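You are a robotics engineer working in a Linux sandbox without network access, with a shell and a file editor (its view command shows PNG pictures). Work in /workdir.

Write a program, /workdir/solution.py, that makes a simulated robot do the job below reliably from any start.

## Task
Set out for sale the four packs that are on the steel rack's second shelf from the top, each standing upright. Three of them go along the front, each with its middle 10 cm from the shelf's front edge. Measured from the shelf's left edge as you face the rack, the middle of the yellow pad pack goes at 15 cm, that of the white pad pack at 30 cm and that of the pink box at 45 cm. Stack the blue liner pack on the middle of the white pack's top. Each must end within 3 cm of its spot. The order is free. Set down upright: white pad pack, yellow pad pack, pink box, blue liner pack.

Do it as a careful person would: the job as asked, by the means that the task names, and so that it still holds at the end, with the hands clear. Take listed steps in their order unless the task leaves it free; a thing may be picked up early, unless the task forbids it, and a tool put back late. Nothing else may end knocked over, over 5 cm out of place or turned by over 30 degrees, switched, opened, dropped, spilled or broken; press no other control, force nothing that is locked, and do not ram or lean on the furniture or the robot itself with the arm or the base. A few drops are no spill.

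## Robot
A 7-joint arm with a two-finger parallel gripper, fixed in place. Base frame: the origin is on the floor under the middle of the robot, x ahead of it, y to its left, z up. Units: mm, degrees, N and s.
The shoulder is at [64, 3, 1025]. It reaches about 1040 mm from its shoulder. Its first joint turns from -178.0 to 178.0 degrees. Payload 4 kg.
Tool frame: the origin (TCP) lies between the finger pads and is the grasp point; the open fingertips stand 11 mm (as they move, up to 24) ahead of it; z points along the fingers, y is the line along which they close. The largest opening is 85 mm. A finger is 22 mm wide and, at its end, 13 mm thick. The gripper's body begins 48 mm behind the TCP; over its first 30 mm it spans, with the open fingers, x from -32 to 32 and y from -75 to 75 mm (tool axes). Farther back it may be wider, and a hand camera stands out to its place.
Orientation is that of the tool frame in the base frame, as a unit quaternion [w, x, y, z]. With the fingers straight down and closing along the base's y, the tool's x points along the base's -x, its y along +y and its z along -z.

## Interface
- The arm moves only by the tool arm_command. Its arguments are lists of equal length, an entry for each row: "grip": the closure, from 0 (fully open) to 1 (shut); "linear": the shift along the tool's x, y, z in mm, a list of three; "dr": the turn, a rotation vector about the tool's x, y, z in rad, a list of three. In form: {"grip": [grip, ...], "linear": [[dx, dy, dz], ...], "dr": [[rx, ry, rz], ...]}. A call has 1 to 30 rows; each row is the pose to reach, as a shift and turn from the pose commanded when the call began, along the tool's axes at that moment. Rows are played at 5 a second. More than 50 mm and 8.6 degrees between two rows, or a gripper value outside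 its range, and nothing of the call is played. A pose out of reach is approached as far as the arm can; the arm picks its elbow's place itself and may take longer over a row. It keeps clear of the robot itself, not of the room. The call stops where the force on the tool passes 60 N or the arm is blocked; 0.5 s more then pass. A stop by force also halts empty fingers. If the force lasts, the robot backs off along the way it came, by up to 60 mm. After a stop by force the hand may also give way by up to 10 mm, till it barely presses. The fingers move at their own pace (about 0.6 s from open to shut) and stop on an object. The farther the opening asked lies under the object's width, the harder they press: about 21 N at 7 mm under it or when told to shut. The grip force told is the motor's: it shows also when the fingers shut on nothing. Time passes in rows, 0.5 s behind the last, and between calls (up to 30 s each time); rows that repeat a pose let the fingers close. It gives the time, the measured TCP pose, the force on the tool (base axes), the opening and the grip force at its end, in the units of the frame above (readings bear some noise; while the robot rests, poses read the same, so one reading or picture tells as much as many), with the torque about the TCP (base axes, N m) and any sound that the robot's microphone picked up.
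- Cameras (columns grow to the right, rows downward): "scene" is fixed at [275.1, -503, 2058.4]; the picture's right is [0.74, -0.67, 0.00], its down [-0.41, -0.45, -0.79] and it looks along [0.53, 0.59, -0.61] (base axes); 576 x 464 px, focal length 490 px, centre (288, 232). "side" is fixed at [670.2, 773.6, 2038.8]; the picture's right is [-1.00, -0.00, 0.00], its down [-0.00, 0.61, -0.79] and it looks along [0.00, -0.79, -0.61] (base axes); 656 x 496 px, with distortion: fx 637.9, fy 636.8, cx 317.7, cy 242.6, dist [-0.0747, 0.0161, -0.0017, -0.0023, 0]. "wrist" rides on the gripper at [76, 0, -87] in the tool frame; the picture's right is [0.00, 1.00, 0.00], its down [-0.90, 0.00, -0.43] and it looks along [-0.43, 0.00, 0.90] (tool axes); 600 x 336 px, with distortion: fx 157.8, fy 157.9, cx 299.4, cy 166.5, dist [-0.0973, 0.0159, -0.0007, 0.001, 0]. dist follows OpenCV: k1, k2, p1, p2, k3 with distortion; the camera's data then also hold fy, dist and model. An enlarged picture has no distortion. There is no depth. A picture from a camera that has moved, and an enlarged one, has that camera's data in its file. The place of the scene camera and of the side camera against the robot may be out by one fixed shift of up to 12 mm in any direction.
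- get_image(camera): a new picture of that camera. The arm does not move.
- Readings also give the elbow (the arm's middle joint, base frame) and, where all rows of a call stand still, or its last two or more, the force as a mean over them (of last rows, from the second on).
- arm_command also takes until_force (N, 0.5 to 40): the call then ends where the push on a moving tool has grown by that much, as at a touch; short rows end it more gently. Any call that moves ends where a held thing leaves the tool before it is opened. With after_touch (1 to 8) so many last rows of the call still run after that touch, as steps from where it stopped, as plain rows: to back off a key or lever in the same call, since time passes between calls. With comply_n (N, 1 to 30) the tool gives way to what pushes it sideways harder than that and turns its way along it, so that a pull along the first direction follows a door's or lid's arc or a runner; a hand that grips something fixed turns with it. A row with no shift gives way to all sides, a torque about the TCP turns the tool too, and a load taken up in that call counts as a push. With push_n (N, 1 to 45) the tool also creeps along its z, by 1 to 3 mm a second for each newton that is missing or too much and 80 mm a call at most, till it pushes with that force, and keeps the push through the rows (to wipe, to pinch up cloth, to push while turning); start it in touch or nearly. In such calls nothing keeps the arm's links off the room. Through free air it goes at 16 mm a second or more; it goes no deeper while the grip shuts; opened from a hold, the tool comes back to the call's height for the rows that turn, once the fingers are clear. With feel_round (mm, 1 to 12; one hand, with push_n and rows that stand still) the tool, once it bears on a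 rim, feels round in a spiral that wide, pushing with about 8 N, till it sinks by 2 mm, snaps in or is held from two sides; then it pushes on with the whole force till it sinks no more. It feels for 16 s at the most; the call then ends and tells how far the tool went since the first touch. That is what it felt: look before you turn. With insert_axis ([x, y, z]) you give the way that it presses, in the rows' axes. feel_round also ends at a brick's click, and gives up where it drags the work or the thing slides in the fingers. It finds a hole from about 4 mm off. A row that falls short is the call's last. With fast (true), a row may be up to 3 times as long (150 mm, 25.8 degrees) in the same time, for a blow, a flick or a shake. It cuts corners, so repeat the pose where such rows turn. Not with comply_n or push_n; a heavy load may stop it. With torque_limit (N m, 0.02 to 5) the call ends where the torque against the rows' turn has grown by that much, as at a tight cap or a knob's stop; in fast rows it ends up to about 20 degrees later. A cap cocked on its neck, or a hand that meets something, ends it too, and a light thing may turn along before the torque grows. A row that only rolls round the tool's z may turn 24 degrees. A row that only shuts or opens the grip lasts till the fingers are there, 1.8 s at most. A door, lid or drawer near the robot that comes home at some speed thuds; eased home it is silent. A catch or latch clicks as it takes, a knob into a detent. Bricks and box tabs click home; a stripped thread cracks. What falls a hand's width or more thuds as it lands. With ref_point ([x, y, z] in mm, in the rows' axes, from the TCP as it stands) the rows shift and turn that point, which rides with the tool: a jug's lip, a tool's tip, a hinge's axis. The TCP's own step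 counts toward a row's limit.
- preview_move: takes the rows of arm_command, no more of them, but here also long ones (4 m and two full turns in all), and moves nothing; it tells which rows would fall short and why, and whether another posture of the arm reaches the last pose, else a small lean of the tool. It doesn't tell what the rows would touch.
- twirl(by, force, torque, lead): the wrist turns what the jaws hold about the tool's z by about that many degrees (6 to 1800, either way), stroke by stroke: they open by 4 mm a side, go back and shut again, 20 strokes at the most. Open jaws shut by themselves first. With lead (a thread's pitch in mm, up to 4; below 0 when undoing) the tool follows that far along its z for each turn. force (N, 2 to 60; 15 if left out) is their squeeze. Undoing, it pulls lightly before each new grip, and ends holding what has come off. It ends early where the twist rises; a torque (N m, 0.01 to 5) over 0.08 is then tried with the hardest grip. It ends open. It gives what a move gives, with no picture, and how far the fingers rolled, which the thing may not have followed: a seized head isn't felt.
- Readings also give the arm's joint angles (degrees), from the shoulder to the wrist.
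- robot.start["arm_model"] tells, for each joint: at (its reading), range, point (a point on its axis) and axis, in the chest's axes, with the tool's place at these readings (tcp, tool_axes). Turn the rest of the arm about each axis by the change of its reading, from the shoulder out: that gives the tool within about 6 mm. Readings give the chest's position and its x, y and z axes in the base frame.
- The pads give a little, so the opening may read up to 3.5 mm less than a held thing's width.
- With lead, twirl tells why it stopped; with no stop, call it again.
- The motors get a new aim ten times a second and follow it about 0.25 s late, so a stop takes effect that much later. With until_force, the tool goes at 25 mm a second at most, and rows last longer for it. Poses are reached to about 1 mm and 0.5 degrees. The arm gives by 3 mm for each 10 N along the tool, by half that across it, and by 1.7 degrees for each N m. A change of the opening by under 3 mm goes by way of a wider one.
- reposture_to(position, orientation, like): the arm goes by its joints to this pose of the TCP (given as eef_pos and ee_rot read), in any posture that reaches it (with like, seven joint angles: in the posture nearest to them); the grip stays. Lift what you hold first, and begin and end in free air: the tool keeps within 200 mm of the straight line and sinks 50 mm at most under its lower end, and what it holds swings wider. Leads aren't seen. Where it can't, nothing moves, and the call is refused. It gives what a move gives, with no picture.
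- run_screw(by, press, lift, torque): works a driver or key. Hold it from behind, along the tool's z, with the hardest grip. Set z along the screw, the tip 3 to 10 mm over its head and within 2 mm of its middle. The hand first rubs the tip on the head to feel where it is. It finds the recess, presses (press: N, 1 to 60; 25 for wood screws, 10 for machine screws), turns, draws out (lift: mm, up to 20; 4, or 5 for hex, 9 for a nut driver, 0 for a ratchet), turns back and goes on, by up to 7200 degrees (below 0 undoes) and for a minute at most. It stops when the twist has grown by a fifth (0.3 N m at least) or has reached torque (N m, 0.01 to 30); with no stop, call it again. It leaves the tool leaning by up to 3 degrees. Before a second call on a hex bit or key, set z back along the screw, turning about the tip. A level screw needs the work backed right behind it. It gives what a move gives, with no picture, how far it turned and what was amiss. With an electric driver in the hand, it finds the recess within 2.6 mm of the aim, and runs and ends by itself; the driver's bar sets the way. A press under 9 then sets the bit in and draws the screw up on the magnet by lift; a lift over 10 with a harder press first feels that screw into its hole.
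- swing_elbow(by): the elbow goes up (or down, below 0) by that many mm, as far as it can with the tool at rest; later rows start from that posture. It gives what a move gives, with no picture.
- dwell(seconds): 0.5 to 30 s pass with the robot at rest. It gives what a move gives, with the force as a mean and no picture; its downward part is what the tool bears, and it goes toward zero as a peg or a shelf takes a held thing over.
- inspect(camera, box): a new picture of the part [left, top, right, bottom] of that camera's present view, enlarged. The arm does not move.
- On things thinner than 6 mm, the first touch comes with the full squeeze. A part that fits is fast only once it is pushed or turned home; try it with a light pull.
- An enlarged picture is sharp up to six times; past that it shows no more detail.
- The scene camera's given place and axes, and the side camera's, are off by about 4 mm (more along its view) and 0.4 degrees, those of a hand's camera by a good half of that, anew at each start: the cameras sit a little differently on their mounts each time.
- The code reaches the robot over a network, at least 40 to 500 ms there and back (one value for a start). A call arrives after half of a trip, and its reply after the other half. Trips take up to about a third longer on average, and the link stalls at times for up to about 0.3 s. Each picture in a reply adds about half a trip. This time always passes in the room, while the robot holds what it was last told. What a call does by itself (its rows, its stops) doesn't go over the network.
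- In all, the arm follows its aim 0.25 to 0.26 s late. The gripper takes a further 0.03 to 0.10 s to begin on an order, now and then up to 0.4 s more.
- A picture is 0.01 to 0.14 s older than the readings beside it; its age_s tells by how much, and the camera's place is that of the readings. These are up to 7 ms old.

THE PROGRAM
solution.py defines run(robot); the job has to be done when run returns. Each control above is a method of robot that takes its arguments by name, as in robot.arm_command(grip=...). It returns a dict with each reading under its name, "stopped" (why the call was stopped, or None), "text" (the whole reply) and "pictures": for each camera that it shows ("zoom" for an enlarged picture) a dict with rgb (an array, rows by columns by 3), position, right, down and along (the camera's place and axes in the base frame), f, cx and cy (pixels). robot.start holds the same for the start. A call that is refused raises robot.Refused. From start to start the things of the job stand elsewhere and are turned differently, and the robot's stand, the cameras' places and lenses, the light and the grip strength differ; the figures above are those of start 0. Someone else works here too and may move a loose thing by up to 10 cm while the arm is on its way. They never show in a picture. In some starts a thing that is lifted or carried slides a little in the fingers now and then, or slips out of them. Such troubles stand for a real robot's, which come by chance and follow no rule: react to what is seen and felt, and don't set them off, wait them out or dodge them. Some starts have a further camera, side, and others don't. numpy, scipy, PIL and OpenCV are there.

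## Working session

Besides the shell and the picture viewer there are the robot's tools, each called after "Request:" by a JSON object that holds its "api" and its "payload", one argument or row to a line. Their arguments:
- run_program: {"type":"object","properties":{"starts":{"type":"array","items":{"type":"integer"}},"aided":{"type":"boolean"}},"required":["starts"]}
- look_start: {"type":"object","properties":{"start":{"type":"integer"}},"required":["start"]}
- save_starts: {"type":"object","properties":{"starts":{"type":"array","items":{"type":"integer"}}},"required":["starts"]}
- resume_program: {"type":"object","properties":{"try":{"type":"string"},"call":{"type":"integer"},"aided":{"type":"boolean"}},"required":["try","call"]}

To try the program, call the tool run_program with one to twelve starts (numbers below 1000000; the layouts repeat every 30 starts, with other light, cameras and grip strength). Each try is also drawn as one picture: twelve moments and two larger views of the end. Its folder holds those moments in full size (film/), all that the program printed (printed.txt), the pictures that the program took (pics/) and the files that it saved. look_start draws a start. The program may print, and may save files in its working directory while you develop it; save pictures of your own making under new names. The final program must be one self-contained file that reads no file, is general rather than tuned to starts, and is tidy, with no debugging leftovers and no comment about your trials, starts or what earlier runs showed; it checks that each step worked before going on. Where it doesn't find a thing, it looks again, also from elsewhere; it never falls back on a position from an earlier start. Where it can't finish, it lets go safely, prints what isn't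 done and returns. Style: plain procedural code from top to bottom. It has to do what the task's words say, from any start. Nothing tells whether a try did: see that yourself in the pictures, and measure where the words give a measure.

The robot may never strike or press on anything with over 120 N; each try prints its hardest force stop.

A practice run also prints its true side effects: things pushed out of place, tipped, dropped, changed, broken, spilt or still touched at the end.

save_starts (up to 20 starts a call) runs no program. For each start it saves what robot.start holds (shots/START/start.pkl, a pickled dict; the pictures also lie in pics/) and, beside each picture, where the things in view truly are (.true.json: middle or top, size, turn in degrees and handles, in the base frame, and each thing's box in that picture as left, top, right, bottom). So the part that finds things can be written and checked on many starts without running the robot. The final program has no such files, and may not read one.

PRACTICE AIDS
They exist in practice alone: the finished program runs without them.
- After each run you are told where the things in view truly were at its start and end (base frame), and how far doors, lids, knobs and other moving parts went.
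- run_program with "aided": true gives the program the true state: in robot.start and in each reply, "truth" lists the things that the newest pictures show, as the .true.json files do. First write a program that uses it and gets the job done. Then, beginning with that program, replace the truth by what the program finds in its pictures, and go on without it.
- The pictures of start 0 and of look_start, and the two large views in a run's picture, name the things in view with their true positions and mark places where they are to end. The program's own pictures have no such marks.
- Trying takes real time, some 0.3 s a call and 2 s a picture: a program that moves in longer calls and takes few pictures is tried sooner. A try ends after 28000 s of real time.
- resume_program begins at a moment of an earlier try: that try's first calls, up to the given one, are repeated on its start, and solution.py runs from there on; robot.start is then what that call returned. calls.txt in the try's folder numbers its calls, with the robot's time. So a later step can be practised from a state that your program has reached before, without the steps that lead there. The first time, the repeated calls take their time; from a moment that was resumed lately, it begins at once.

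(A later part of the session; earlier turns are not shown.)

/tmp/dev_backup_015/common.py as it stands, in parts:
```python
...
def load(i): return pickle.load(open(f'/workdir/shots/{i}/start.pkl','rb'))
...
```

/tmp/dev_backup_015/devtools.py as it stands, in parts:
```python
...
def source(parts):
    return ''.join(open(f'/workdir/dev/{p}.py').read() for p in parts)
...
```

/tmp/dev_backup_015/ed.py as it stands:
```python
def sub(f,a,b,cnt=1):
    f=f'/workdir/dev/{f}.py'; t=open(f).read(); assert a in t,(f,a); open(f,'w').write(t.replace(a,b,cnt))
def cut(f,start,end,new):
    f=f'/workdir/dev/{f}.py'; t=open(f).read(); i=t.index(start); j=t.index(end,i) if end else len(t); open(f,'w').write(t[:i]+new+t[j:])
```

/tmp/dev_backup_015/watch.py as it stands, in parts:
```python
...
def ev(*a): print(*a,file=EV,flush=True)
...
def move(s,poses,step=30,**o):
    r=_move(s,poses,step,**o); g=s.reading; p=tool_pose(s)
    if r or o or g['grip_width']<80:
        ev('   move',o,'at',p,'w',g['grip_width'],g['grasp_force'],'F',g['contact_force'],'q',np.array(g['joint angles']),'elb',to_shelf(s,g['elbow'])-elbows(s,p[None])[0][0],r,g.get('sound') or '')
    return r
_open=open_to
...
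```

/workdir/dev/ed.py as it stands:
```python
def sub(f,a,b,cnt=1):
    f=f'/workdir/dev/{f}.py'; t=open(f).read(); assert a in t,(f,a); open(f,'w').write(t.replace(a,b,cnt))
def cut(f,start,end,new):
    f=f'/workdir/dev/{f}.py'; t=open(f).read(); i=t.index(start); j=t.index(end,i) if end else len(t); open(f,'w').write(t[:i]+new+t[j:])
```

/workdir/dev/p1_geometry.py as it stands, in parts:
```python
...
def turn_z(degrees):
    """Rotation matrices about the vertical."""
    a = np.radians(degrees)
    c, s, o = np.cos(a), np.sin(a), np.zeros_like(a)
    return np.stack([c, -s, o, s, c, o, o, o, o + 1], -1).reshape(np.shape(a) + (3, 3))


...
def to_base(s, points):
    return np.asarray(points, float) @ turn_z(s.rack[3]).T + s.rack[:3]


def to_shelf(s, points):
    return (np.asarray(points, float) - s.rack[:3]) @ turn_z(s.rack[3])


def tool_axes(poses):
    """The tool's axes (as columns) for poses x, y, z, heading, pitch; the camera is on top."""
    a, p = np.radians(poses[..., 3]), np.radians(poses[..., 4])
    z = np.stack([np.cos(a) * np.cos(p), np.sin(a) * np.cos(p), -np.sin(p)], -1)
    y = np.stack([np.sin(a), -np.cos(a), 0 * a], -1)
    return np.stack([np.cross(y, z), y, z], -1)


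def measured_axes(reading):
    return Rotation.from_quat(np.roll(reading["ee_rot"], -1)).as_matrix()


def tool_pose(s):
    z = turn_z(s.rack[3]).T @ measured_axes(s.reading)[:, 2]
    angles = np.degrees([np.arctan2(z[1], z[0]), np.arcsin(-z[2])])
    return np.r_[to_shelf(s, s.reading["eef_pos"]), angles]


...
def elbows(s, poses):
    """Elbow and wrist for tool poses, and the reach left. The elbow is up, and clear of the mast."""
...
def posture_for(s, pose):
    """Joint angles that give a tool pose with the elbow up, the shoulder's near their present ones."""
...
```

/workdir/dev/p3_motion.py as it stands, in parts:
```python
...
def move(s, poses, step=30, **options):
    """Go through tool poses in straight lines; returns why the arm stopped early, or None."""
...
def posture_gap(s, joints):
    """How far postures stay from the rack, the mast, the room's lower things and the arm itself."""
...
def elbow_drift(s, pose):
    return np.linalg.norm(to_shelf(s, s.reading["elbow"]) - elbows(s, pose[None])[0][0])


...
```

View /workdir/runs/016_start22/film.png

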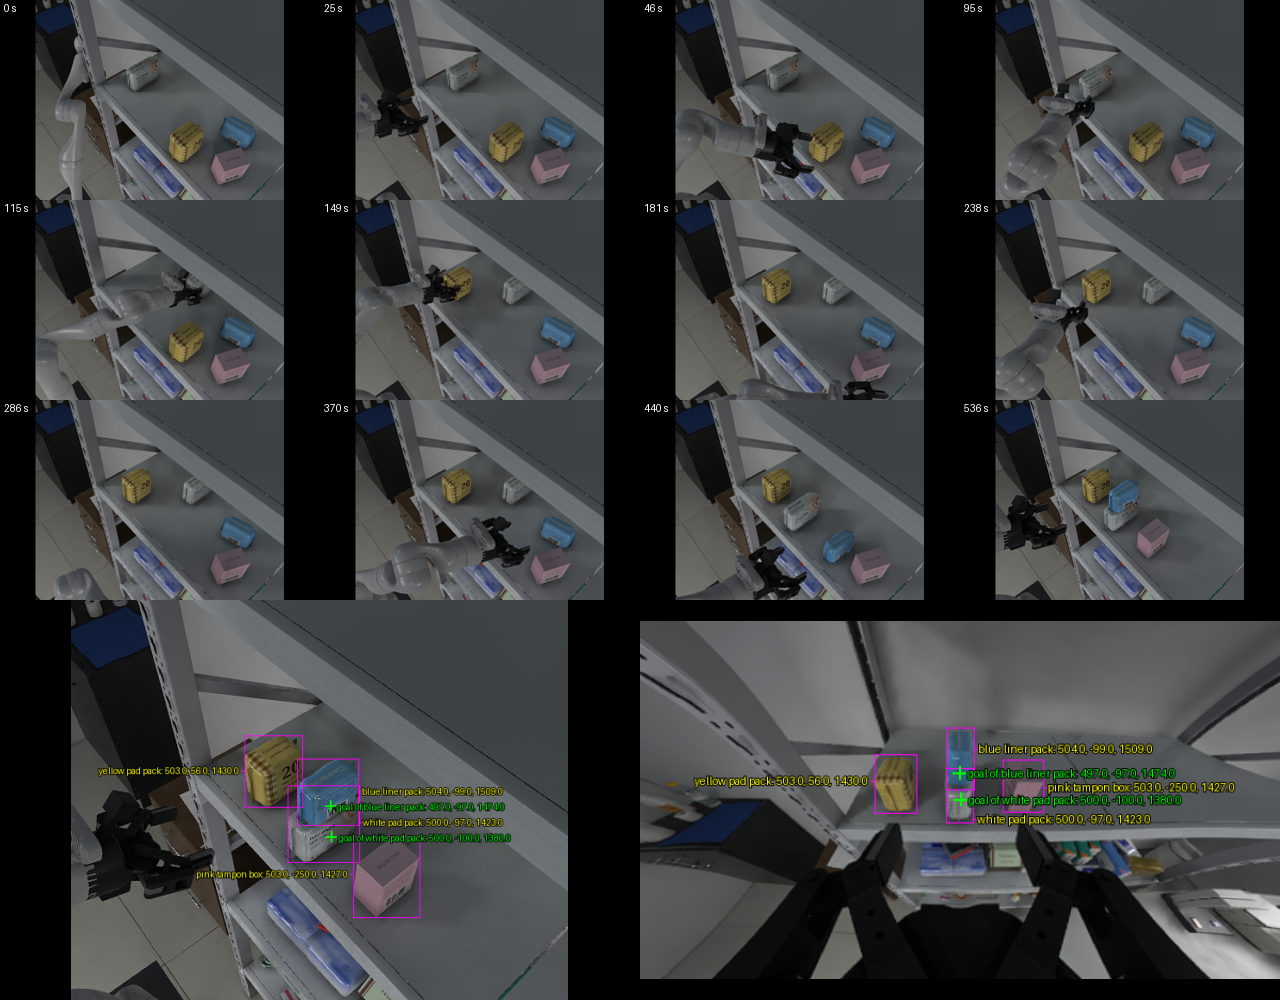

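```bash
cd /workdir/dev; python - <<'E'
from ed import *
sub('watch',"""    if r or o or g['grip_width']<80:
        ev('   move',o,'at',p,'w',g['grip_width'],g['grasp_force'],'F',g['contact_force'],'q',np.array(g['joint angles']),'elb',to_shelf(s,g['elbow'])-elbows(s,p[None])[0][0],r,g.get('sound') or '')
""","""    ev('   move',o or '','at',p,'w',g['grip_width'],g['grasp_force'],'F',g['contact_force'] if o or r else '','q',np.array(g['joint angles']),'elb',to_shelf(s,g['elbow']),to_shelf(s,g['elbow'])-elbows(s,p[None])[0][0],(r or '')[:70],g.get('sound') or '', '' if not r or o else np.atleast_2d(poses).tolist())
""")
t=open('/workdir/dev/watch.py').read()
t+='''_unf=unfold
def unfold(s,pose):
    q=np.array(s.reading['joint angles'],float); goal=posture_for(s,pose)
    ev('  UNFOLD to',pose,goal,'gaps',posture_gap(s,np.array([q,goal])),'drift',round(elbow_drift(s,pose)))
    pickle.dump(dict(q=q,pose=pose,rack=s.rack,arm=s.arm,packs=s.packs,elbow=s.reading['elbow']),open(f'unfold{W.n:03d}.pkl','wb'))
    return _unf(s,pose)
_trav=travel
def travel(s,goal):
    try: return _trav(s,goal)
    except Trouble as e: ev('  TRAVEL failed',goal,str(e)[:60]); raise
_app=approach
def approach(s,step):
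    r=_app(s,step)
    if r is None: ev('  APPROACH gave up',step.name,step.kind,step.way[1],sorted(s.doubt))
    return r
'''
open('/workdir/dev/watch.py','w').write(t)
E
```

```text
(no output)
```

Request:
{"api": "run_program", "payload": {
  "starts": [22,23,26,27],
  "aided": true
}}

```text
start 22: the program ran to its end; ended at 530 s after 179 calls; force stops 0; side effects: none; picture: runs/035_start22/film.png
truly, at the start (base frame, mm): white pad pack middle [570.0, 97.0, 1424.0], turned 0.0 degrees; third shelf's left panel top [658.0, -155.0, 1377.0], turned -90.0 degrees; yellow pad pack middle [474.0, -247.0, 1431.0], turned 0.0 degrees; pink tampon box middle [519.0, -395.0, 1427.0], turned 157.0 degrees; blue liner pack middle [646.0, -330.0, 1418.0], turned 104.0 degrees
truly, at the end (base frame, mm): white pad pack middle [502.0, -98.0, 1424.0]; third shelf's left panel top [658.0, -155.0, 1377.0], turned -90.0 degrees; yellow pad pack middle [502.0, 52.0, 1430.0]; pink tampon box middle [503.0, -246.0, 1427.0]; blue liner pack middle [503.0, -99.0, 1509.0]
carry w [ 290. -300.    0.]; carry y [ 100. -150.    0.]; Trying again, as the hand was stopped on its way: stopped in row 13: the arm was blocked (forearm on something outside); the commanded pose is now the measured one.
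carry b [ 100. -480.    0.]; carry w [ 100. -300.    0.]; carry b [ 101. -300.   -0.]; carry p [ 100. -450.    0.]; All four packs are set out.

start 23: the program ran to its end; ended at 590 s after 199 calls; force stops 0; side effects: none; picture: runs/035_start23/film.png
truly, at the start (base frame, mm): white pad pack middle [580.0, 76.0, 1424.0], turned 45.0 degrees; third shelf's left panel top [787.0, 73.0, 1377.0], turned -45.0 degrees; yellow pad pack middle [721.0, -122.0, 1431.0], turned 45.0 degrees; pink tampon box middle [849.0, -225.0, 1427.0], turned -134.0 degrees; blue liner pack middle [894.0, -33.0, 1418.0], turned 153.0 degrees; black night pad pack middle [719.0, 123.0, 933.0], turned -29.0 degrees; bagged cloth pack middle [721.0, 144.0, 912.0], turned -16.0 degrees
truly, at the end (base frame, mm): white pad pack middle [639.0, 2.0, 1423.0]; third shelf's left panel top [787.0, 73.0, 1377.0], turned -45.0 degrees; yellow pad pack middle [531.0, 108.0, 1430.0]; pink tampon box middle [748.0, -100.0, 1427.0]; blue liner pack middle [641.0, -1.0, 1508.0]
carry w [ 290. -300.    0.]; push y [ 115. -439.  -26.]; push p [ 131. -603.  -31.]; carry y [ 100. -150.    0.]; carry y [ 290. -120.    0.]; push b [ 271. -543.  -40.]; carry b [ 100. -240.  -25.]; carry b [ 100. -120.    0.]; carry p [ 100. -450.  -20.]; carry w [ 100. -300.    0.]; carry b [ 100. -300.    0.]; carry y [ 100. -150.    0.]; All four packs are set out.

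start 26: the program ran to its end; ended at 514 s after 172 calls; force stops 0; side effects: none; picture: runs/035_start26/film.png
truly, at the start (base frame, mm): white pad pack middle [715.0, 183.0, 1424.0], turned 0.0 degrees; third shelf's left panel top [858.0, -55.0, 1377.0], turned -90.0 degrees; yellow pad pack middle [688.0, -156.0, 1431.0], turned 0.0 degrees; pink tampon box middle [726.0, -270.0, 1427.0], turned 79.0 degrees; blue liner pack middle [835.0, -220.0, 1418.0], turned -74.0 degrees
truly, at the end (base frame, mm): white pad pack middle [703.0, 4.0, 1423.0]; third shelf's left panel top [858.0, -55.0, 1377.0], turned -90.0 degrees; yellow pad pack middle [704.0, 155.0, 1430.0]; pink tampon box middle [704.0, -148.0, 1427.0]; blue liner pack middle [705.0, -3.0, 1509.0]
carry y [ 290. -240.    0.]; push p [ 128. -591.  135.]; carry p [ 100. -660.    0.]; push b [ 253. -576.  -33.]; carry w [ 100. -420.    0.]; carry y [ 100. -150.    0.]; carry w [ 100. -300.    0.]; carry b [ 100. -300.    0.]; carry p [ 100. -450.    0.]; Stopping, as no clear move is left.
Not on its spot: white, blue

start 27: the program ran to its end; ended at 327 s after 140 calls; force stops 0; side effects: none; picture: runs/035_start27/film.png
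truly, at the start (base frame, mm): white pad pack middle [668.0, 117.0, 1424.0], turned 0.0 degrees; third shelf's left panel top [758.0, -55.0, 1377.0], turned -90.0 degrees; yellow pad pack middle [575.0, -168.0, 1431.0], turned 0.0 degrees; pink tampon box middle [603.0, -322.0, 1427.0], turned -71.0 degrees; blue liner pack middle [732.0, -216.0, 1418.0], turned -145.0 degrees; upper tea carton flap middle [621.0, -233.0, 929.0], turned to 41.9 degrees (shut 0.0, open 140.0); black night pad pack middle [745.0, 29.0, 933.0], turned -74.0 degrees; barley tea drink box middle [691.0, -179.0, 882.0], turned -90.0 degrees; black night pad pack middle [764.0, -62.0, 938.0], turned -81.0 degrees; lower tea carton flap middle [621.0, -233.0, 821.0], turned to 86.0 degrees (shut 0.0, open 86.0)
truly, at the end (base frame, mm): white pad pack middle [604.0, 0.0, 1424.0]; third shelf's left panel top [758.0, -55.0, 1377.0], turned -90.0 degrees; yellow pad pack middle [602.0, 150.0, 1430.0]; pink tampon box middle [603.0, -153.0, 1427.0]; blue liner pack middle [602.0, 4.0, 1510.0]
truly, parts that move: upper tea carton flap turns from 0 (shut) to 140 (open) degrees: 41.9 at the start, 41.9 to 41.9 on the way, 41.9 at the end; lower tea carton flap turns from 0 (shut) to 86 (open) degrees: 86 at the start, 86 to 86 on the way, 86 at the end
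carry w [ 290. -300.    0.]; push p [ 127. -693.  -71.]; carry p [ 100. -720.    0.]; carry y [ 100. -150.    0.]; carry w [ 100. -300.    0.]; carry b [ 100. -300.    0.]; carry p [ 100. -450.    0.]; All four packs are set out.
```

```bash
cd /workdir; python - <<'E'
import re
L=open('runs/035_start22/events.txt').read().split('\n')
i=[k for k,l in enumerate(L) if 'CARRY yellow' in l][0]; j=[k for k,l in enumerate(L) if 'CARRY blue' in l][0]
for l in L[:2]+[l for l in L[:i] if 'PLAN' in l or 'APPR' in l or 'UNFOLD' in l]+L[i+9:j+1]:
    l=re.sub(r'\s+',' ',l).replace('. ',' ').replace('.]',']').replace('[ ','[')
    if 'see#' in l: l=l[:l.index('doubt')+22]
    print(l[:330])
E
```

```text
rack (464, 576, 3) [390 213 1377 0] 185
 UNFOLD to [-150 -450 175 0 22] [26 -29 53 40 -12 97 29] gaps [-20 139] drift 461
 UNFOLD to [-150 -450 175 0 22] [26 -29 53 40 -12 97 29] gaps [-20 139] drift 461
 UNFOLD to [-42 -486 175 -40 22] [21 -18 28 55 36 75 -16] gaps [71 79] drift 93
PLAN w:c[290 -300 0](68) y(70) b:c[100 -420 0](91) w(66) b(71) p(65)
 UNFOLD to [-11 -188 175 30 22] [28 -18 37 53 -29 85 30] gaps [140 139] drift 93
 see#15 t=133 yellow at [7 -150 94 0 22] doubt [] w[2 -3 4]k [y
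 move at [44 -502 174 -10 22] w 84.7 0.1 F q [65 -20 80 38 4 78 19] elb [-391 -333 44] [-4 -11 -4] 
 see#16 t=140 blue at [44 -502 174 -10 22] doubt [] w[2 -3 4]k y[
 move at [211 -451 73 -66 22] w 84.7 0.1 F q [25 25 54 41 26 73 -44] elb [-172 -131 26] [12 81 -12] 
 see#17 t=147 blue at [211 -451 73 -66 22] doubt ['white'] w[-137
 APPROACH gave up blue carry [240 -514 49 -66 22] ['white']
 move at [14 -689 172 -50 22] w 84.7 0.0 F q [-36 16 49 28 -38 74 14] elb [-245 -280 52] [74 61 8] 
 UNFOLD to [11 -689 175 -50 22] [-63 16 -10 26 -1 71 4] gaps [92 95] drift 96
 reposture [-36 16 49 28 -38 74 14] -> [-49 16 19 27 -20 73 9] True [17 -695 161 -50 24] t 157.1
 reposture [-49 16 20 27 -20 72 9] -> [-63 16 -10 26 -1 71 4] True [11 -689 175 -50 22] t 159.5
 see#18 t=160 white at [11 -689 175 -50 22] doubt ['white'] w[-137
 move at [12 -690 175 -50 22] w 84.7 0.1 F q [-61 16 -8 26 -3 71 4] elb [-293 -302 52] [25 39 8] 
 see#19 t=163 white at [12 -690 175 -50 22] doubt ['white'] w[-137
 move at [-70 -239 174 40 22] w 84.7 0.0 F q [-137 6 -75 43 -77 118 50] elb [-378 -221 67] [63 79 23] 
 UNFOLD to [-70 -239 175 40 22] [41 -20 61 46 -41 102 40] gaps [106 143] drift 104
 reposture [-137 6 -75 43 -77 118 50] -> [-106 2 -49 43 -71 116 47] True [-21 -220 140 39 30] t 175.1
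 reposture [-107 2 -50 44 -71 116 47] -> [-74 -3 -22 44 -65 113 44] True [-10 -186 127 36 35] t 177.6
 reposture [-72 -3 -21 44 -64 113 43] -> [-43 -8 4 44 -58 111 40] True [-36 -172 140 31 35] t 180.1
 reposture [-39 -8 6 44 -57 111 40] -> [-1 -14 32 45 -50 106 40] True [-79 -174 171 33 29] t 183.0
 reposture [1 -14 33 45 -48 106 39] -> [41 -20 61 46 -41 102 40] True [-70 -239 175 40 22] t 185.9
 see#20 t=186 None at [-70 -239 175 40 22] doubt ['white'] w[5 -1
 move at [103 -353 176 20 22] w 84.7 0.0 F q [91 -20 101 31 -19 88 32] elb [-326 -341 46] [-2 -10 -2] 
 see#21 t=192 white at [103 -353 176 20 22] doubt [] w[1 -2 5] y[-
PLAN b:c[100 -480 0](96) w(66) b(69) p(65)
 move at [45 -501 175 -10 22] w 84.7 0.1 F q [63 -13 101 38 -21 80 28] elb [-370 -287 60] [18 35 12] 
 see#22 t=209 blue at [45 -501 175 -10 22] doubt [] w[1 -2 5]k y[
 move at [195 -453 86 -61 22] w 84.7 0.0 F [0.3, 0.6, 0.3] q [34 39 118 47 -39 73 -14] elb [-105 -64 -31] [116 157 -82] stopped in row 13: the arm was blocked (forearm on something outside); [[210.68417666201992, -450.0822415678696, 77.29549450619339, -65.4580785811179, 22.0]]
 TRAVEL failed [211 -450 77 -65 22] the hand was stopped on its way: stopped in row 13: the arm 
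 see#23 t=216 blue at [195 -453 86 -61 22] doubt ['white'] w[-156
 move at [-28 -750 173 -40 15] w 84.7 0.0 F q [-50 22 66 33 -82 77 37] elb [-247 -331 37] [131 42 7] 
 UNFOLD to [-29 -750 175 -40 15] [-86 19 -22 30 -25 64 26] gaps [137 134] drift 136
 reposture [-50 22 66 33 -82 77 37] -> [-62 21 37 32 -63 73 33] True [-30 -770 143 -39 18] t 226.5
 reposture [-62 21 37 32 -64 73 33] -> [-74 20 8 31 -44 68 30] True [-28 -768 143 -40 18] t 228.9
 reposture [-73 20 10 32 -46 68 30] -> [-86 19 -22 30 -25 64 26] True [-28 -750 174 -40 15] t 231.2
 see#24 t=231 white at [-28 -750 174 -40 15] doubt ['white'] w[-156
 move at [-28 -750 176 -40 15] w 84.7 0.0 F q [-84 19 -17 30 -29 64 28] elb [-333 -339 46] [43 35 16] 
 UNFOLD to [-29 -750 175 -40 15] [-92 21 -38 30 -13 63 23] gaps [134 134] drift 57
 reposture [-84 19 -17 30 -29 64 28] -> [-92 21 -38 30 -13 63 23] True [-29 -750 174 -40 15] t 237.7
 see#25 t=238 white at [-29 -750 174 -40 15] doubt ['white'] w[-156
 move at [-70 -235 178 40 22] w 84.7 0.0 F q [-142 8 -86 43 -72 115 48] elb [-390 -225 64] [51 73 19] 
 UNFOLD to [-70 -239 175 40 22] [-131 20 -111 43 -41 102 40] gaps [109 132] drift 92
 reposture [-142 8 -86 43 -72 115 48] -> [-131 20 -111 43 -41 102 40] True [-70 -240 176 40 22] t 248.0
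 see#26 t=248 None at [-70 -240 176 40 22] doubt ['white'] w[3 -1
 move at [101 -353 175 20 22] w 84.7 0.0 F q [-82 21 -74 29 -18 88 31] elb [-331 -345 44] [-2 -14 -4] 
 see#27 t=253 white at [101 -353 175 20 22] doubt [] w[1 -2 5] y[-
PLAN b:c[100 -420 0](86) w(67) b(71) p(65)
 move at [45 -500 175 -10 22] w 84.7 0.0 F q [-107 13 -70 37 -20 78 27] elb [-377 -287 56] [16 33 8] 
 see#28 t=268 blue at [45 -500 175 -10 22] doubt [] w[1 -2 5]k y[
 move at [208 -452 78 -65 22] w 84.7 0.1 F q [-153 -37 -81 39 -21 72 -25] elb [-119 -73 -18] [70 140 -58] 
 see#29 t=275 blue at [208 -452 78 -65 22] doubt ['white'] w[-146
 APPROACH gave up blue carry [239 -514 49 -64 22] ['white']
 move at [-53 -575 214 -52 22] w 84.7 0.0 F [-0.3, -0.8, -0.3] q [-177 -7 -92 32 -33 81 12] elb [-285 -186 64] [94 95 5] the arm fell short [[-86.49350911820824, -590.352093050793, 231.1909890123868, -50.0, 22.0], [2.903834924332344, -696.8916989818713, 175.0, -50.0, 22.0]]
 TRAVEL failed [3 -697 175 -50 22] the hand was stopped on its way: the arm fell short
 UNFOLD to [3 -697 175 -50 22] [-76 19 -44 24 21 72 -0] gaps [109 99] drift 164
 reposture [-177 -7 -92 32 -33 81 12] -> [-143 2 -76 29 -15 78 8] True [-103 -572 254 -51 16] t 284.2
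 reposture [-147 2 -82 30 -14 78 8] -> [-109 10 -60 27 3 75 4] True [-100 -640 235 -50 17] t 286.9
 reposture [-110 10 -59 28 0 74 4] -> [-76 19 -44 24 21 72 -0] True [3 -697 175 -50 22] t 289.5
 see#30 t=290 white at [3 -697 175 -50 22] doubt ['white'] w[-146
 move at [3 -697 175 -50 22] w 84.7 0.0 F q [-77 19 -47 25 22 72 -1] elb [-321 -334 46] [4 10 3] 
 see#31 t=293 white at [3 -697 175 -50 22] doubt ['white'] w[-146
 move at [-68 -240 176 40 22] w 84.7 0.1 F q [-133 16 -102 42 -50 106 43] elb [-424 -273 51] [14 29 7] 
 see#32 t=300 None at [-68 -240 176 40 22] doubt ['white'] w[4 -1
 move at [102 -354 173 20 22] w 84.7 0.1 F q [-81 19 -67 29 -23 88 33] elb [-331 -335 47] [-2 -4 -1] 
 see#33 t=305 white at [102 -354 173 20 22] doubt [] w[1 -2 5] y[-
PLAN b:c[100 -480 0](93) w(66) b(69) p(65)
 move at [44 -500 177 -10 22] w 84.7 0.1 F q [-101 13 -60 35 -24 80 28] elb [-366 -290 58] [21 32 10] 
 see#34 t=321 blue at [44 -500 177 -10 22] doubt [] w[1 -2 5]k y[
 move at [213 -451 78 -65 22] w 84.7 0.1 F q [-14 26 -39 36 84 91 -56] elb [-167 -253 29] [12 -41 -7] 
 see#35 t=327 blue at [213 -451 78 -65 22] doubt [] w[1 -2 5]k y[
CARRY blue [244 -531 0 -76] -> [100 -480 0 0] cost 91 pick [240 -513 49 -66 22]
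```

```bash
cd /workdir; awk '$2>205 && $2<218' runs/035_start22/calls.txt; ls runs/035_start22/*.pkl | grep unfold; cat > dev/x_state.py <<'E'
import sys,pickle; sys.path.insert(0,'/workdir/dev')
from devtools import source
exec(source(['p0_head','p1_geometry','p2a_rack','p2b_packs','p3_motion','p4_plan','p5_run']))
np.set_printoptions(precision=0,suppress=True,linewidth=200)
def state(robot,f):
    D=pickle.load(open('/workdir/runs/'+f,'rb')); st=robot.start
    return SimpleNamespace(robot=robot,reading=st,arm=D['arm'],rack=D['rack'],packs=D['packs'],random=np.random.default_rng(0),aim=(np.array(st['eef_pos']),measured_axes(st)),grip=0)
def show(s,tag):
    g=s.reading; p=tool_pose(s); e=to_shelf(s,g['elbow'])
    print(tag,g['clock'],'at',p,'q',np.array(g['joint angles']),'elb',e,e-elbows(s,p[None])[0][0],g['stopped'] or '')
E
cat > solution.py <<'E'
exec(open('/workdir/dev/x_state.py').read())
def run(robot):
    s=state(robot,'035_start22/unfold023.pkl'); show(s,'start')
    a=tool_pose(s); b=np.array([211,-450,77,-65,22.])
    place,axes=s.aim; g=robot.preview_move(grip=[0],linear=[((to_base(s,b[:3])-place)@axes).tolist()],dr=[Rotation.from_matrix(axes.T@turn_z(s.rack[3])@tool_axes(b)).as_rotvec().tolist()])
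    print({k:v for k,v in g.items() if k!='pictures'})
    s.reading=robot.swing_elbow(by=200); show(s,'swing'); print(s.reading['text'][-300:])
    for k in (1,2,3,4):
        move(s,a+(b-a)*k/4); show(s,'move ')
        s.reading=robot.swing_elbow(by=200); show(s,'swing')
    for k in (3,2,1,0):
        move(s,a+(b-a)*k/4); show(s,'move ')
        s.reading=robot.swing_elbow(by=200); show(s,'swing')
    a=tool_pose(s); b=np.array([-70,-239,175,40,22.])
    for k in (1,2,3,4):
        move(s,a+(b-a)*k/4); show(s,'move ')
        s.reading=robot.swing_elbow(by=200); show(s,'swing')
E
```

```text
70 208.9 s arm_command
71 209.3 s inspect
72 215.8 s arm_command
73 216.3 s inspect
runs/035_start22/unfold000.pkl
runs/035_start22/unfold007.pkl
runs/035_start22/unfold009.pkl
runs/035_start22/unfold017.pkl
runs/035_start22/unfold019.pkl
runs/035_start22/unfold023.pkl
runs/035_start22/unfold024.pkl
runs/035_start22/unfold025.pkl
runs/035_start22/unfold029.pkl
runs/035_start22/unfold036.pkl
runs/035_start22/unfold048.pkl
```

Request:
{"api": "resume_program", "payload": {
  "try": "035_start22",
  "call": 71
}}

```text
start 22: the program ran to its end; ended at 248 s after 26 calls; force stops 0; side effects: none; picture: runs/036_start22/film.png
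truly, at the start (base frame, mm): white pad pack middle [570.0, 97.0, 1424.0], turned 0.0 degrees; third shelf's left panel top [658.0, -155.0, 1377.0], turned -90.0 degrees; yellow pad pack middle [474.0, -247.0, 1431.0], turned 0.0 degrees; pink tampon box middle [519.0, -395.0, 1427.0], turned 157.0 degrees; blue liner pack middle [646.0, -330.0, 1418.0], turned 104.0 degrees
truly, at the end (base frame, mm): white pad pack middle [693.0, -94.0, 1424.0]; third shelf's left panel top [658.0, -155.0, 1377.0], turned -90.0 degrees; yellow pad pack middle [503.0, 52.0, 1430.0]; pink tampon box middle [519.0, -395.0, 1427.0], turned 157.0 degrees; blue liner pack middle [646.0, -330.0, 1418.0], turned 104.0 degrees
.6 at [ 171. -463.  100.  -51.   22.] q [ 48.  16.  87.  56.   6.  58. -23.] elb [-249. -115.   53.] [ 35. 127. -10.] 
swing 218.4 at [ 171. -464.  100.  -51.   22.] q [ 48.  16.  86.  56.   6.  58. -23.] elb [-249. -118.   51.] [ 36. 124. -12.] 
move  220.2 at [ 213. -450.   76.  -65.   22.] q [ 31.  32.  83.  40.   1.  71. -34.] elb [-142.  -93.    3.] [ 39. 118. -34.] 
swing 222.6 at [ 213. -450.   77.  -65.   22.] q [ 21.  24.  46.  40.  32.  74. -46.] elb [-175. -142.   31.] [ 6. 69. -6.] 
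move  224.3 at [ 172. -464.  102.  -51.   22.] q [ 25.   9.  42.  54.  32.  62. -36.] elb [-275. -177.   62.] [ 7. 64. -0.] 
swing 225.6 at [ 172. -464.  102.  -51.   22.] q [ 25.   9.  42.  54.  32.  62. -36.] elb [-275. -177.   62.] [ 7. 65. -0.] 
move  227.4 at [ 130. -476.  126.  -38.   22.] q [ 21.  -2.  42.  58.  19.  57. -16.] elb [-342. -207.   70.] [13. 60.  7.] 
swing 228.6 at [ 130. -476.  126.  -38.   22.] q [ 21.  -2.  42.  58.  19.  57. -16.] elb [-342. -207.   70.] [13. 60.  7.] 
move  230.4 at [  88. -489.  151.  -24.   22.] q [ 26.  -5.  63.  53. -11.  64.  14.] elb [-365. -224.   68.] [26. 67. 13.] 
swing 231.6 at [  88. -489.  151.  -24.   22.] q [ 26.  -5.  63.  53. -11.  64.  14.] elb [-360. -221.   70.] [31. 70. 14.] 
move  233.8 at [  46. -503.  175.  -10.   22.] q [ 63. -14.  99.  38. -18.  79.  27.] elb [-372. -290.   60.] [15. 32. 12.] 
swing 235.7 at [  46. -502.  175.  -10.   22.] q [ 68. -10. 117.  38. -32.  81.  32.] elb [-355. -273.   66.] [32. 49. 18.] 
move  237.5 at [  19. -438.  175.    2.   22.] q [ 51.  -9. 107.  41. -47.  91.  40.] elb [-365. -256.   64.] [48. 60. 18.] 
swing 238.7 at [  19. -438.  175.    2.   22.] q [ 51.  -9. 107.  41. -47.  91.  40.] elb [-363. -257.   65.] [49. 60. 19.] 
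move  240.5 at [  -9. -372.  174.   15.   22.] q [ 39.  -7. 104.  43. -62. 102.  46.] elb [-365. -238.   70.] [65. 73. 26.] 
swing 241.7 at [  -9. -372.  174.   15.   22.] q [ 39.  -7. 104.  43. -62. 102.  46.] elb [-362. -240.   66.] [68. 71. 22.] 
move  243.4 at [ -38. -305.  173.   27.   22.] q [ 26.  -8.  85.  45. -66. 109.  48.] elb [-383. -236.   64.] [56. 69. 21.] 
swing 244.7 at [ -38. -305.  173.   27.   22.] q [ 26.  -8.  86.  45. -66. 109.  48.] elb [-383. -236.   64.] [56. 69. 21.] 
move  246.4 at [ -67. -237.  175.   40.   22.] q [ 30. -14.  68.  46. -56. 107.  45.] elb [-421. -259.   58.] [19. 40. 14.] 
swing 248.0 at [ -67. -237.  175.   40.   22.] q [ 23. -11.  72.  46. -66. 112.  48.] elb [-405. -238.   62.] [35. 62. 18.]
```

```bash
cd /workdir; head -c 2600 runs/036_start22/printed.txt; python - <<'E'
import pickle,numpy as np
np.set_printoptions(precision=2,suppress=True)
D=pickle.load(open('/workdir/runs/035_start22/unfold023.pkl','rb')); a=D['arm']; print(a.limits.T,a.lengths,a.shoulder)
E
```

```text
start 205.2 at [  45. -500.  175.  -10.   22.] q [ 63. -13. 102.  39. -22.  80.  28.] elb [-371. -288.   60.] [18. 34. 12.] 
{'stopped': None, 'text': 'every row is in reach', 'every row is in reach': ''}
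swing 208.0 at [  45. -500.  175.  -10.   22.] q [ 75.  -8. 132.  38. -40.  84.  34.] elb [-340. -258.   66.] [49. 63. 18.] 
e: [-0.01, 0.03, -0.02]
grip_width: 84.6
grasp_force: 0.1
joint angles: [74.9, -8.1, 132.3, 38.4, -40.5, 83.7, 34.5]
elbow: [60.7, -57.1, 1443.0]
out of reach, approached as far as the arm can: row 1
chest position: [-0.0, -0.2, 1024.7]
chest axes: [[1.0, 0.0, 0.0], [0.0, 1.0, 0.0], [0.0, 0.0, 1.0]]
move  209.8 at [  87. -487.  149.  -24.   22.] q [ 75.   4. 134.  54. -37.  68.  27.] elb [-319. -174.   69.] [ 77. 116.  14.] 
swing 211.0 at [  87. -487.  149.  -24.   22.] q [ 75.   4. 134.  54. -37.  68.  27.] elb [-319. -174.   69.] [ 77. 116.  14.] 
move  212.8 at [ 130. -476.  126.  -37.   22.] q [ 66.  10. 113.  58. -15.  57.   4.] elb [-295. -137.   61.] [ 59. 131.  -2.] 
swing 214.6 at [ 130. -477.  126.  -37.   22.] q [ 82.   5. 118.  58.  -0.  56.  -4.] elb [-321. -164.   70.] [ 34. 104.   7.] 
move  216.6 at [ 171. -463.  100.  -51.   22.] q [ 48.  16.  87.  56.   6.  58. -23.] elb [-249. -115.   53.] [ 35. 127. -10.] 
swing 218.4 at [ 171. -464.  100.  -51.   22.] q [ 48.  16.  86.  56.   6.  58. -23.] elb [-249. -118.   51.] [ 36. 124. -12.] 
move  220.2 at [ 213. -450.   76.  -65.   22.] q [ 31.  32.  83.  40.   1.  71. -34.] elb [-142.  -93.    3.] [ 39. 118. -34.] 
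swing 222.6 at [ 213. -450.   77.  -65.   22.] q [ 21.  24.  46.  40.  32.  74. -46.] elb [-175. -142.   31.] [ 6. 69. -6.] 
move  224.3 at [ 172. -464.  102.  -51.   22.] q [ 25.   9.  42.  54.  32.  62. -36.] elb [-275. -177.   62.] [ 7. 64. -0.] 
swing 225.6 at [ 172. -464.  102.  -51.   22.] q [ 25.   9.  42.  54.  32.  62. -36.] elb [-275. -177.   62.] [ 7. 65. -0.] 
move  227.4 at [ 130. -476.  126.  -38.   22.] q [ 21.  -2.  42.  58.  19.  57. -16.] elb [-342. -207.   70.] [13. 60.  7.] 
swing 228.6 at [ 130. -476.  126.  -38.   22.] q [ 21.  -2.  42.  58.  19.  57. -16.] elb [-342. -207.   70.] [13. 60.  7.] 
move  230.4 at [  88. -489.  151.  -24.   22.] q [ 26.  -5.  63.  53. -11.  64.  14.] elb [-365. -224.   68.] [26. 67. 13.] 
swing 231.6 at [  88. -489.  151.  -24.   22.] q [ 26.  -5.  63.  53. -11.  64.  14.] elb [-360. -221.   70.] [31. 70. 14.] 
move  233.8 at [  46. -503.  175.  -10.   22.] q [ 63. -14.  99.  38. -18.  79.  27.] elb [-372. -290.   60.] [15. 32. 12.] 
swing 235.7 at [  46. -502.  175.  -10.   22.] q [ 68. -10. 117.  38. -32[[-171. -122. -171.    6. -171. -113. -171.]
 [ 171.  122.  171.  141.  171.  113.  171.]] [420.79 314.41 309.5 ] [  60.    -0.2 1024.7]
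```

```bash
cd /workdir; tail -12 runs/035_start26/events.txt | grep -v move | cut -c1-170; grep "see#" runs/035_start26/events.txt | tail -12 | cut -c1-170;  grep -E "PLAN|APPR|TRAVEL" runs/035_start2[367]/events.txt | cut -c1-260
```

```text
   reposture [ 82. -20.  56.  38.  30.  77.   4.] -> [ 66. -13.  71.  38.  -1.  72.  13.] True [ -97. -448.  235.    0.   15.] t 479.6
 see#45 t=480 pink at [ -97. -448.  235.    0.   15.] doubt ['blue', 'white'] w[-19. -51. -65.] y[ 1. -1. -1.]k p[-0. -1. -0.] b[-0.  1.  2.]
 see#46 t=483 blue at [ -95. -302.  236.   -0.   22.] doubt ['white'] w[-13.  34.  46.] y[ 1. -1. -1.]k p[-0. -1. -0.]k b[-13.   1.  -0.]
 see#47 t=487 white at [-111. -292.  236.   10.   22.] doubt ['white'] w[-14. -34. -45.] y[ 1. -1. -1.]k p[-0. -1. -0.]k b[-13.   1.  -0.]k
 see#48 t=492 None at [-109. -129.  210.    0.   22.] doubt ['white'] w[-1. 14. 13.] y[ 1. -1. -1.]k p[-0. -1. -0.]k b[-13.   1.  -0.]k
 see#49 t=497 white at [ -91. -341.  236.   20.   15.] doubt [] w[-15. -31. -42.] y[ 1. -1. -1.]k p[-0. -1. -0.]k b[-13.   1.  -0.]k
PLAN 
 see#38 t=398 blue at [ 176. -535.   70.  -34.    8.] doubt [] w[ 1.  0. -3.]k y[ 1. -1.  1.]k p[-1. -1. -1.]k b[-2. -2. -0.]
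 see#39 t=426 blue at [  12. -301.  157.   -0.    8.] doubt [] w[ 1.  0. -3.]k y[ 1. -1.  1.]k p[-1. -1. -1.]k [blue now [ 105. -303.   91.   -3.   -1.]] b[-1. -1. -0.]
 see#40 t=431 pink at [ -87. -602.  234.  -20.   15.] doubt [] w[ 1.  0. -3.]k y[ 1. -1.  1.]k p[ 0. -2.  0.] b[-1. -1. -0.]k
 see#41 t=435 pink at [  20. -663.   79.    3.   15.] doubt [] w[ 1.  0. -3.]k y[ 1. -1.  1.]k p[-1. -1. -0.] b[-1. -1. -0.]k
 see#42 t=458 pink at [  17. -450.   78.    0.   15.] doubt [] w[ 1.  0. -3.]k y[ 1. -1.  1.]k [pink now [ 104. -448.   -1.    1.   -1.]] p[-1. -2. -0.] b[-1. -1. -0.]k
 see#43 t=464 white at [-100. -295.  234.    0.   22.] doubt ['blue', 'pink', 'white', 'yellow'] w[-11.  32.  43.] y[ 2. -1. -1.] p[-0. -2.  0.] b[-13.   1.  -1.]
 see#44 t=468 yellow at [ -94. -145.  210.   -0.   22.] doubt ['blue', 'pink', 'white'] w[-15.  29.  36.] y[ 1. -1. -1.] p[-1. -1. -1.] b[-2.  0. -3.]
 see#45 t=480 pink at [ -97. -448.  235.    0.   15.] doubt ['blue', 'white'] w[-19. -51. -65.] y[ 1. -1. -1.]k p[-0. -1. -0.] b[-0.  1.  2.]
 see#46 t=483 blue at [ -95. -302.  236.   -0.   22.] doubt ['white'] w[-13.  34.  46.] y[ 1. -1. -1.]k p[-0. -1. -0.]k b[-13.   1.  -0.]
 see#47 t=487 white at [-111. -292.  236.   10.   22.] doubt ['white'] w[-14. -34. -45.] y[ 1. -1. -1.]k p[-0. -1. -0.]k b[-13.   1.  -0.]k
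 see#48 t=492 None at [-109. -129.  210.    0.   22.] doubt ['white'] w[-1. 14. 13.] y[ 1. -1. -1.]k p[-0. -1. -0.]k b[-13.   1.  -0.]k
 see#49 t=497 white at [ -91. -341.  236.   20.   15.] doubt [] w[-15. -31. -42.] y[ 1. -1. -1.]k p[-0. -1. -0.]k b[-13.   1.  -0.]k
runs/035_start23/events.txt:PLAN w:c[ 290. -300.    0.](70) y:c[ 190. -120.    0.](87) b:p[ 270. -542.  -41.](142) b:c[ 100. -240.  -25.](149) b:c[ 100. -180.  -25.](85) p:p[ 146. -609.  -44.](144) p(97) w(90) b(91) y(63)
runs/035_start23/events.txt:  APPROACH gave up yellow carry [  56. -441.   65.   -3.    8.] []
runs/035_start23/events.txt:PLAN y:p[ 114. -439.  -25.](177) p:p[ 131. -603.  -32.](144) y(69) y:c[ 290. -120.    0.](66) b:p[ 270. -542.  -41.](141) b:c[ 100. -240.  -25.](149) b:c[ 100. -120.    0.](65) p(108) w(74) b(79) y(66)
runs/035_start23/events.txt:  APPROACH gave up blue push [ 223. -434.   50.  -30.   16.] ['white']
runs/035_start23/events.txt:PLAN b:p[ 270. -544.  -40.](141) b:c[ 100. -240.  -25.](147) b:c[ 100. -120.    0.](65) p(103) w(70) b(79) y(66)
runs/035_start23/events.txt:  APPROACH gave up blue push [ 223. -436.   50.  -30.   16.] ['white']
runs/035_start23/events.txt:PLAN b:p[ 270. -543.  -40.](141) b:c[ 100. -240.  -25.](146) b:c[ 100. -120.    0.](65) p(103) w(70) b(79) y(66)
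runs/035_start26/events.txt:PLAN y:c[ 290. -240.    0.](82) p:p[ 126. -644.  136.](145) b:p[ 253. -575.  -36.](139) w:c[ 100. -420.    0.](70) y(75) w(64) b(86) p(69)
runs/035_start26/events.txt:  APPROACH gave up pink push [ 129. -505.   45.  -50.   22.] ['pink']
runs/035_start26/events.txt:PLAN p:p[ 128. -590.  133.](147) p:c[ 100. -660.    0.](66) b:p[ 253. -575.  -36.](139) w:c[ 100. -420.    0.](70) y(75) w(64) b(85) p(70)
runs/035_start26/events.txt:PLAN p:c[ 100. -660.    0.](65) b:p[ 253. -575.  -36.](139) w:c[ 100. -420.    0.](70) y(75) w(64) b(85) p(70)
runs/035_start26/events.txt:PLAN 
runs/035_start27/events.txt:PLAN w:c[ 290. -300.    0.](66) p:p[ 128. -692.  -70.](176) p:p[ 134. -719.  -49.](124) y(70) w(66) b(96) p(69)
runs/035_start27/events.txt:PLAN p:c[ 100. -720.    0.](65) y(70) w(66) b(96) p(71)
```

```bash
cd /workdir; ls; ls dev; wc -l dev/p*.py; cat /tmp/stub.py; cat dev/build.py; cat dev/ed.py
```

```text
dev
pics
runs
shots
solution.py
start0
__pycache__
build.py
common.py
devtools.py
ed.py
kin.py
mount.pkl
p0_head.py
p1_geometry.py
p2a_rack.py
p2b_packs.py
p3_motion.py
p4_plan.py
p5_run.py
rect.py
t_all.py
t_cal.py
t_col.py
t_cue.py
t_dbg.py
t_edge.py
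t_f.py
t_feat.py
t_lay.py
t_loc.py
t_maps.py
t_mont.py
t_now.py
t_null.py
t_plan.py
t_post.py
t_prof.py
t_q.py
t_rack.py
t_rack2.py
t_ref.py
t_see.py
t_shape.py
t_travel.py
t_unfold.py
t_var.py
t_w.py
watch.py
x_rate.py
x_snag.py
x_state.py
x_stress.py
   54 dev/p0_head.py
  219 dev/p1_geometry.py
  128 dev/p2a_rack.py
  148 dev/p2b_packs.py
  138 dev/p3_motion.py
  255 dev/p4_plan.py
  231 dev/p5_run.py
 1173 total
import sys; sys.path.insert(0,'/workdir/dev')
from devtools import source
exec(source(['p0_head','p1_geometry','p2a_rack','p2b_packs','p3_motion','p4_plan','p5_run','watch']))
from devtools import source
open('/workdir/solution.py','w').write(source(['p0_head','p1_geometry','p2a_rack','p2b_packs','p3_motion','p4_plan','p5_run']))
def sub(f,a,b,cnt=1):
    f=f'/workdir/dev/{f}.py'; t=open(f).read(); assert a in t,(f,a); open(f,'w').write(t.replace(a,b,cnt))
def cut(f,start,end,new):
    f=f'/workdir/dev/{f}.py'; t=open(f).read(); i=t.index(start); j=t.index(end,i) if end else len(t); open(f,'w').write(t[:i]+new+t[j:])
```

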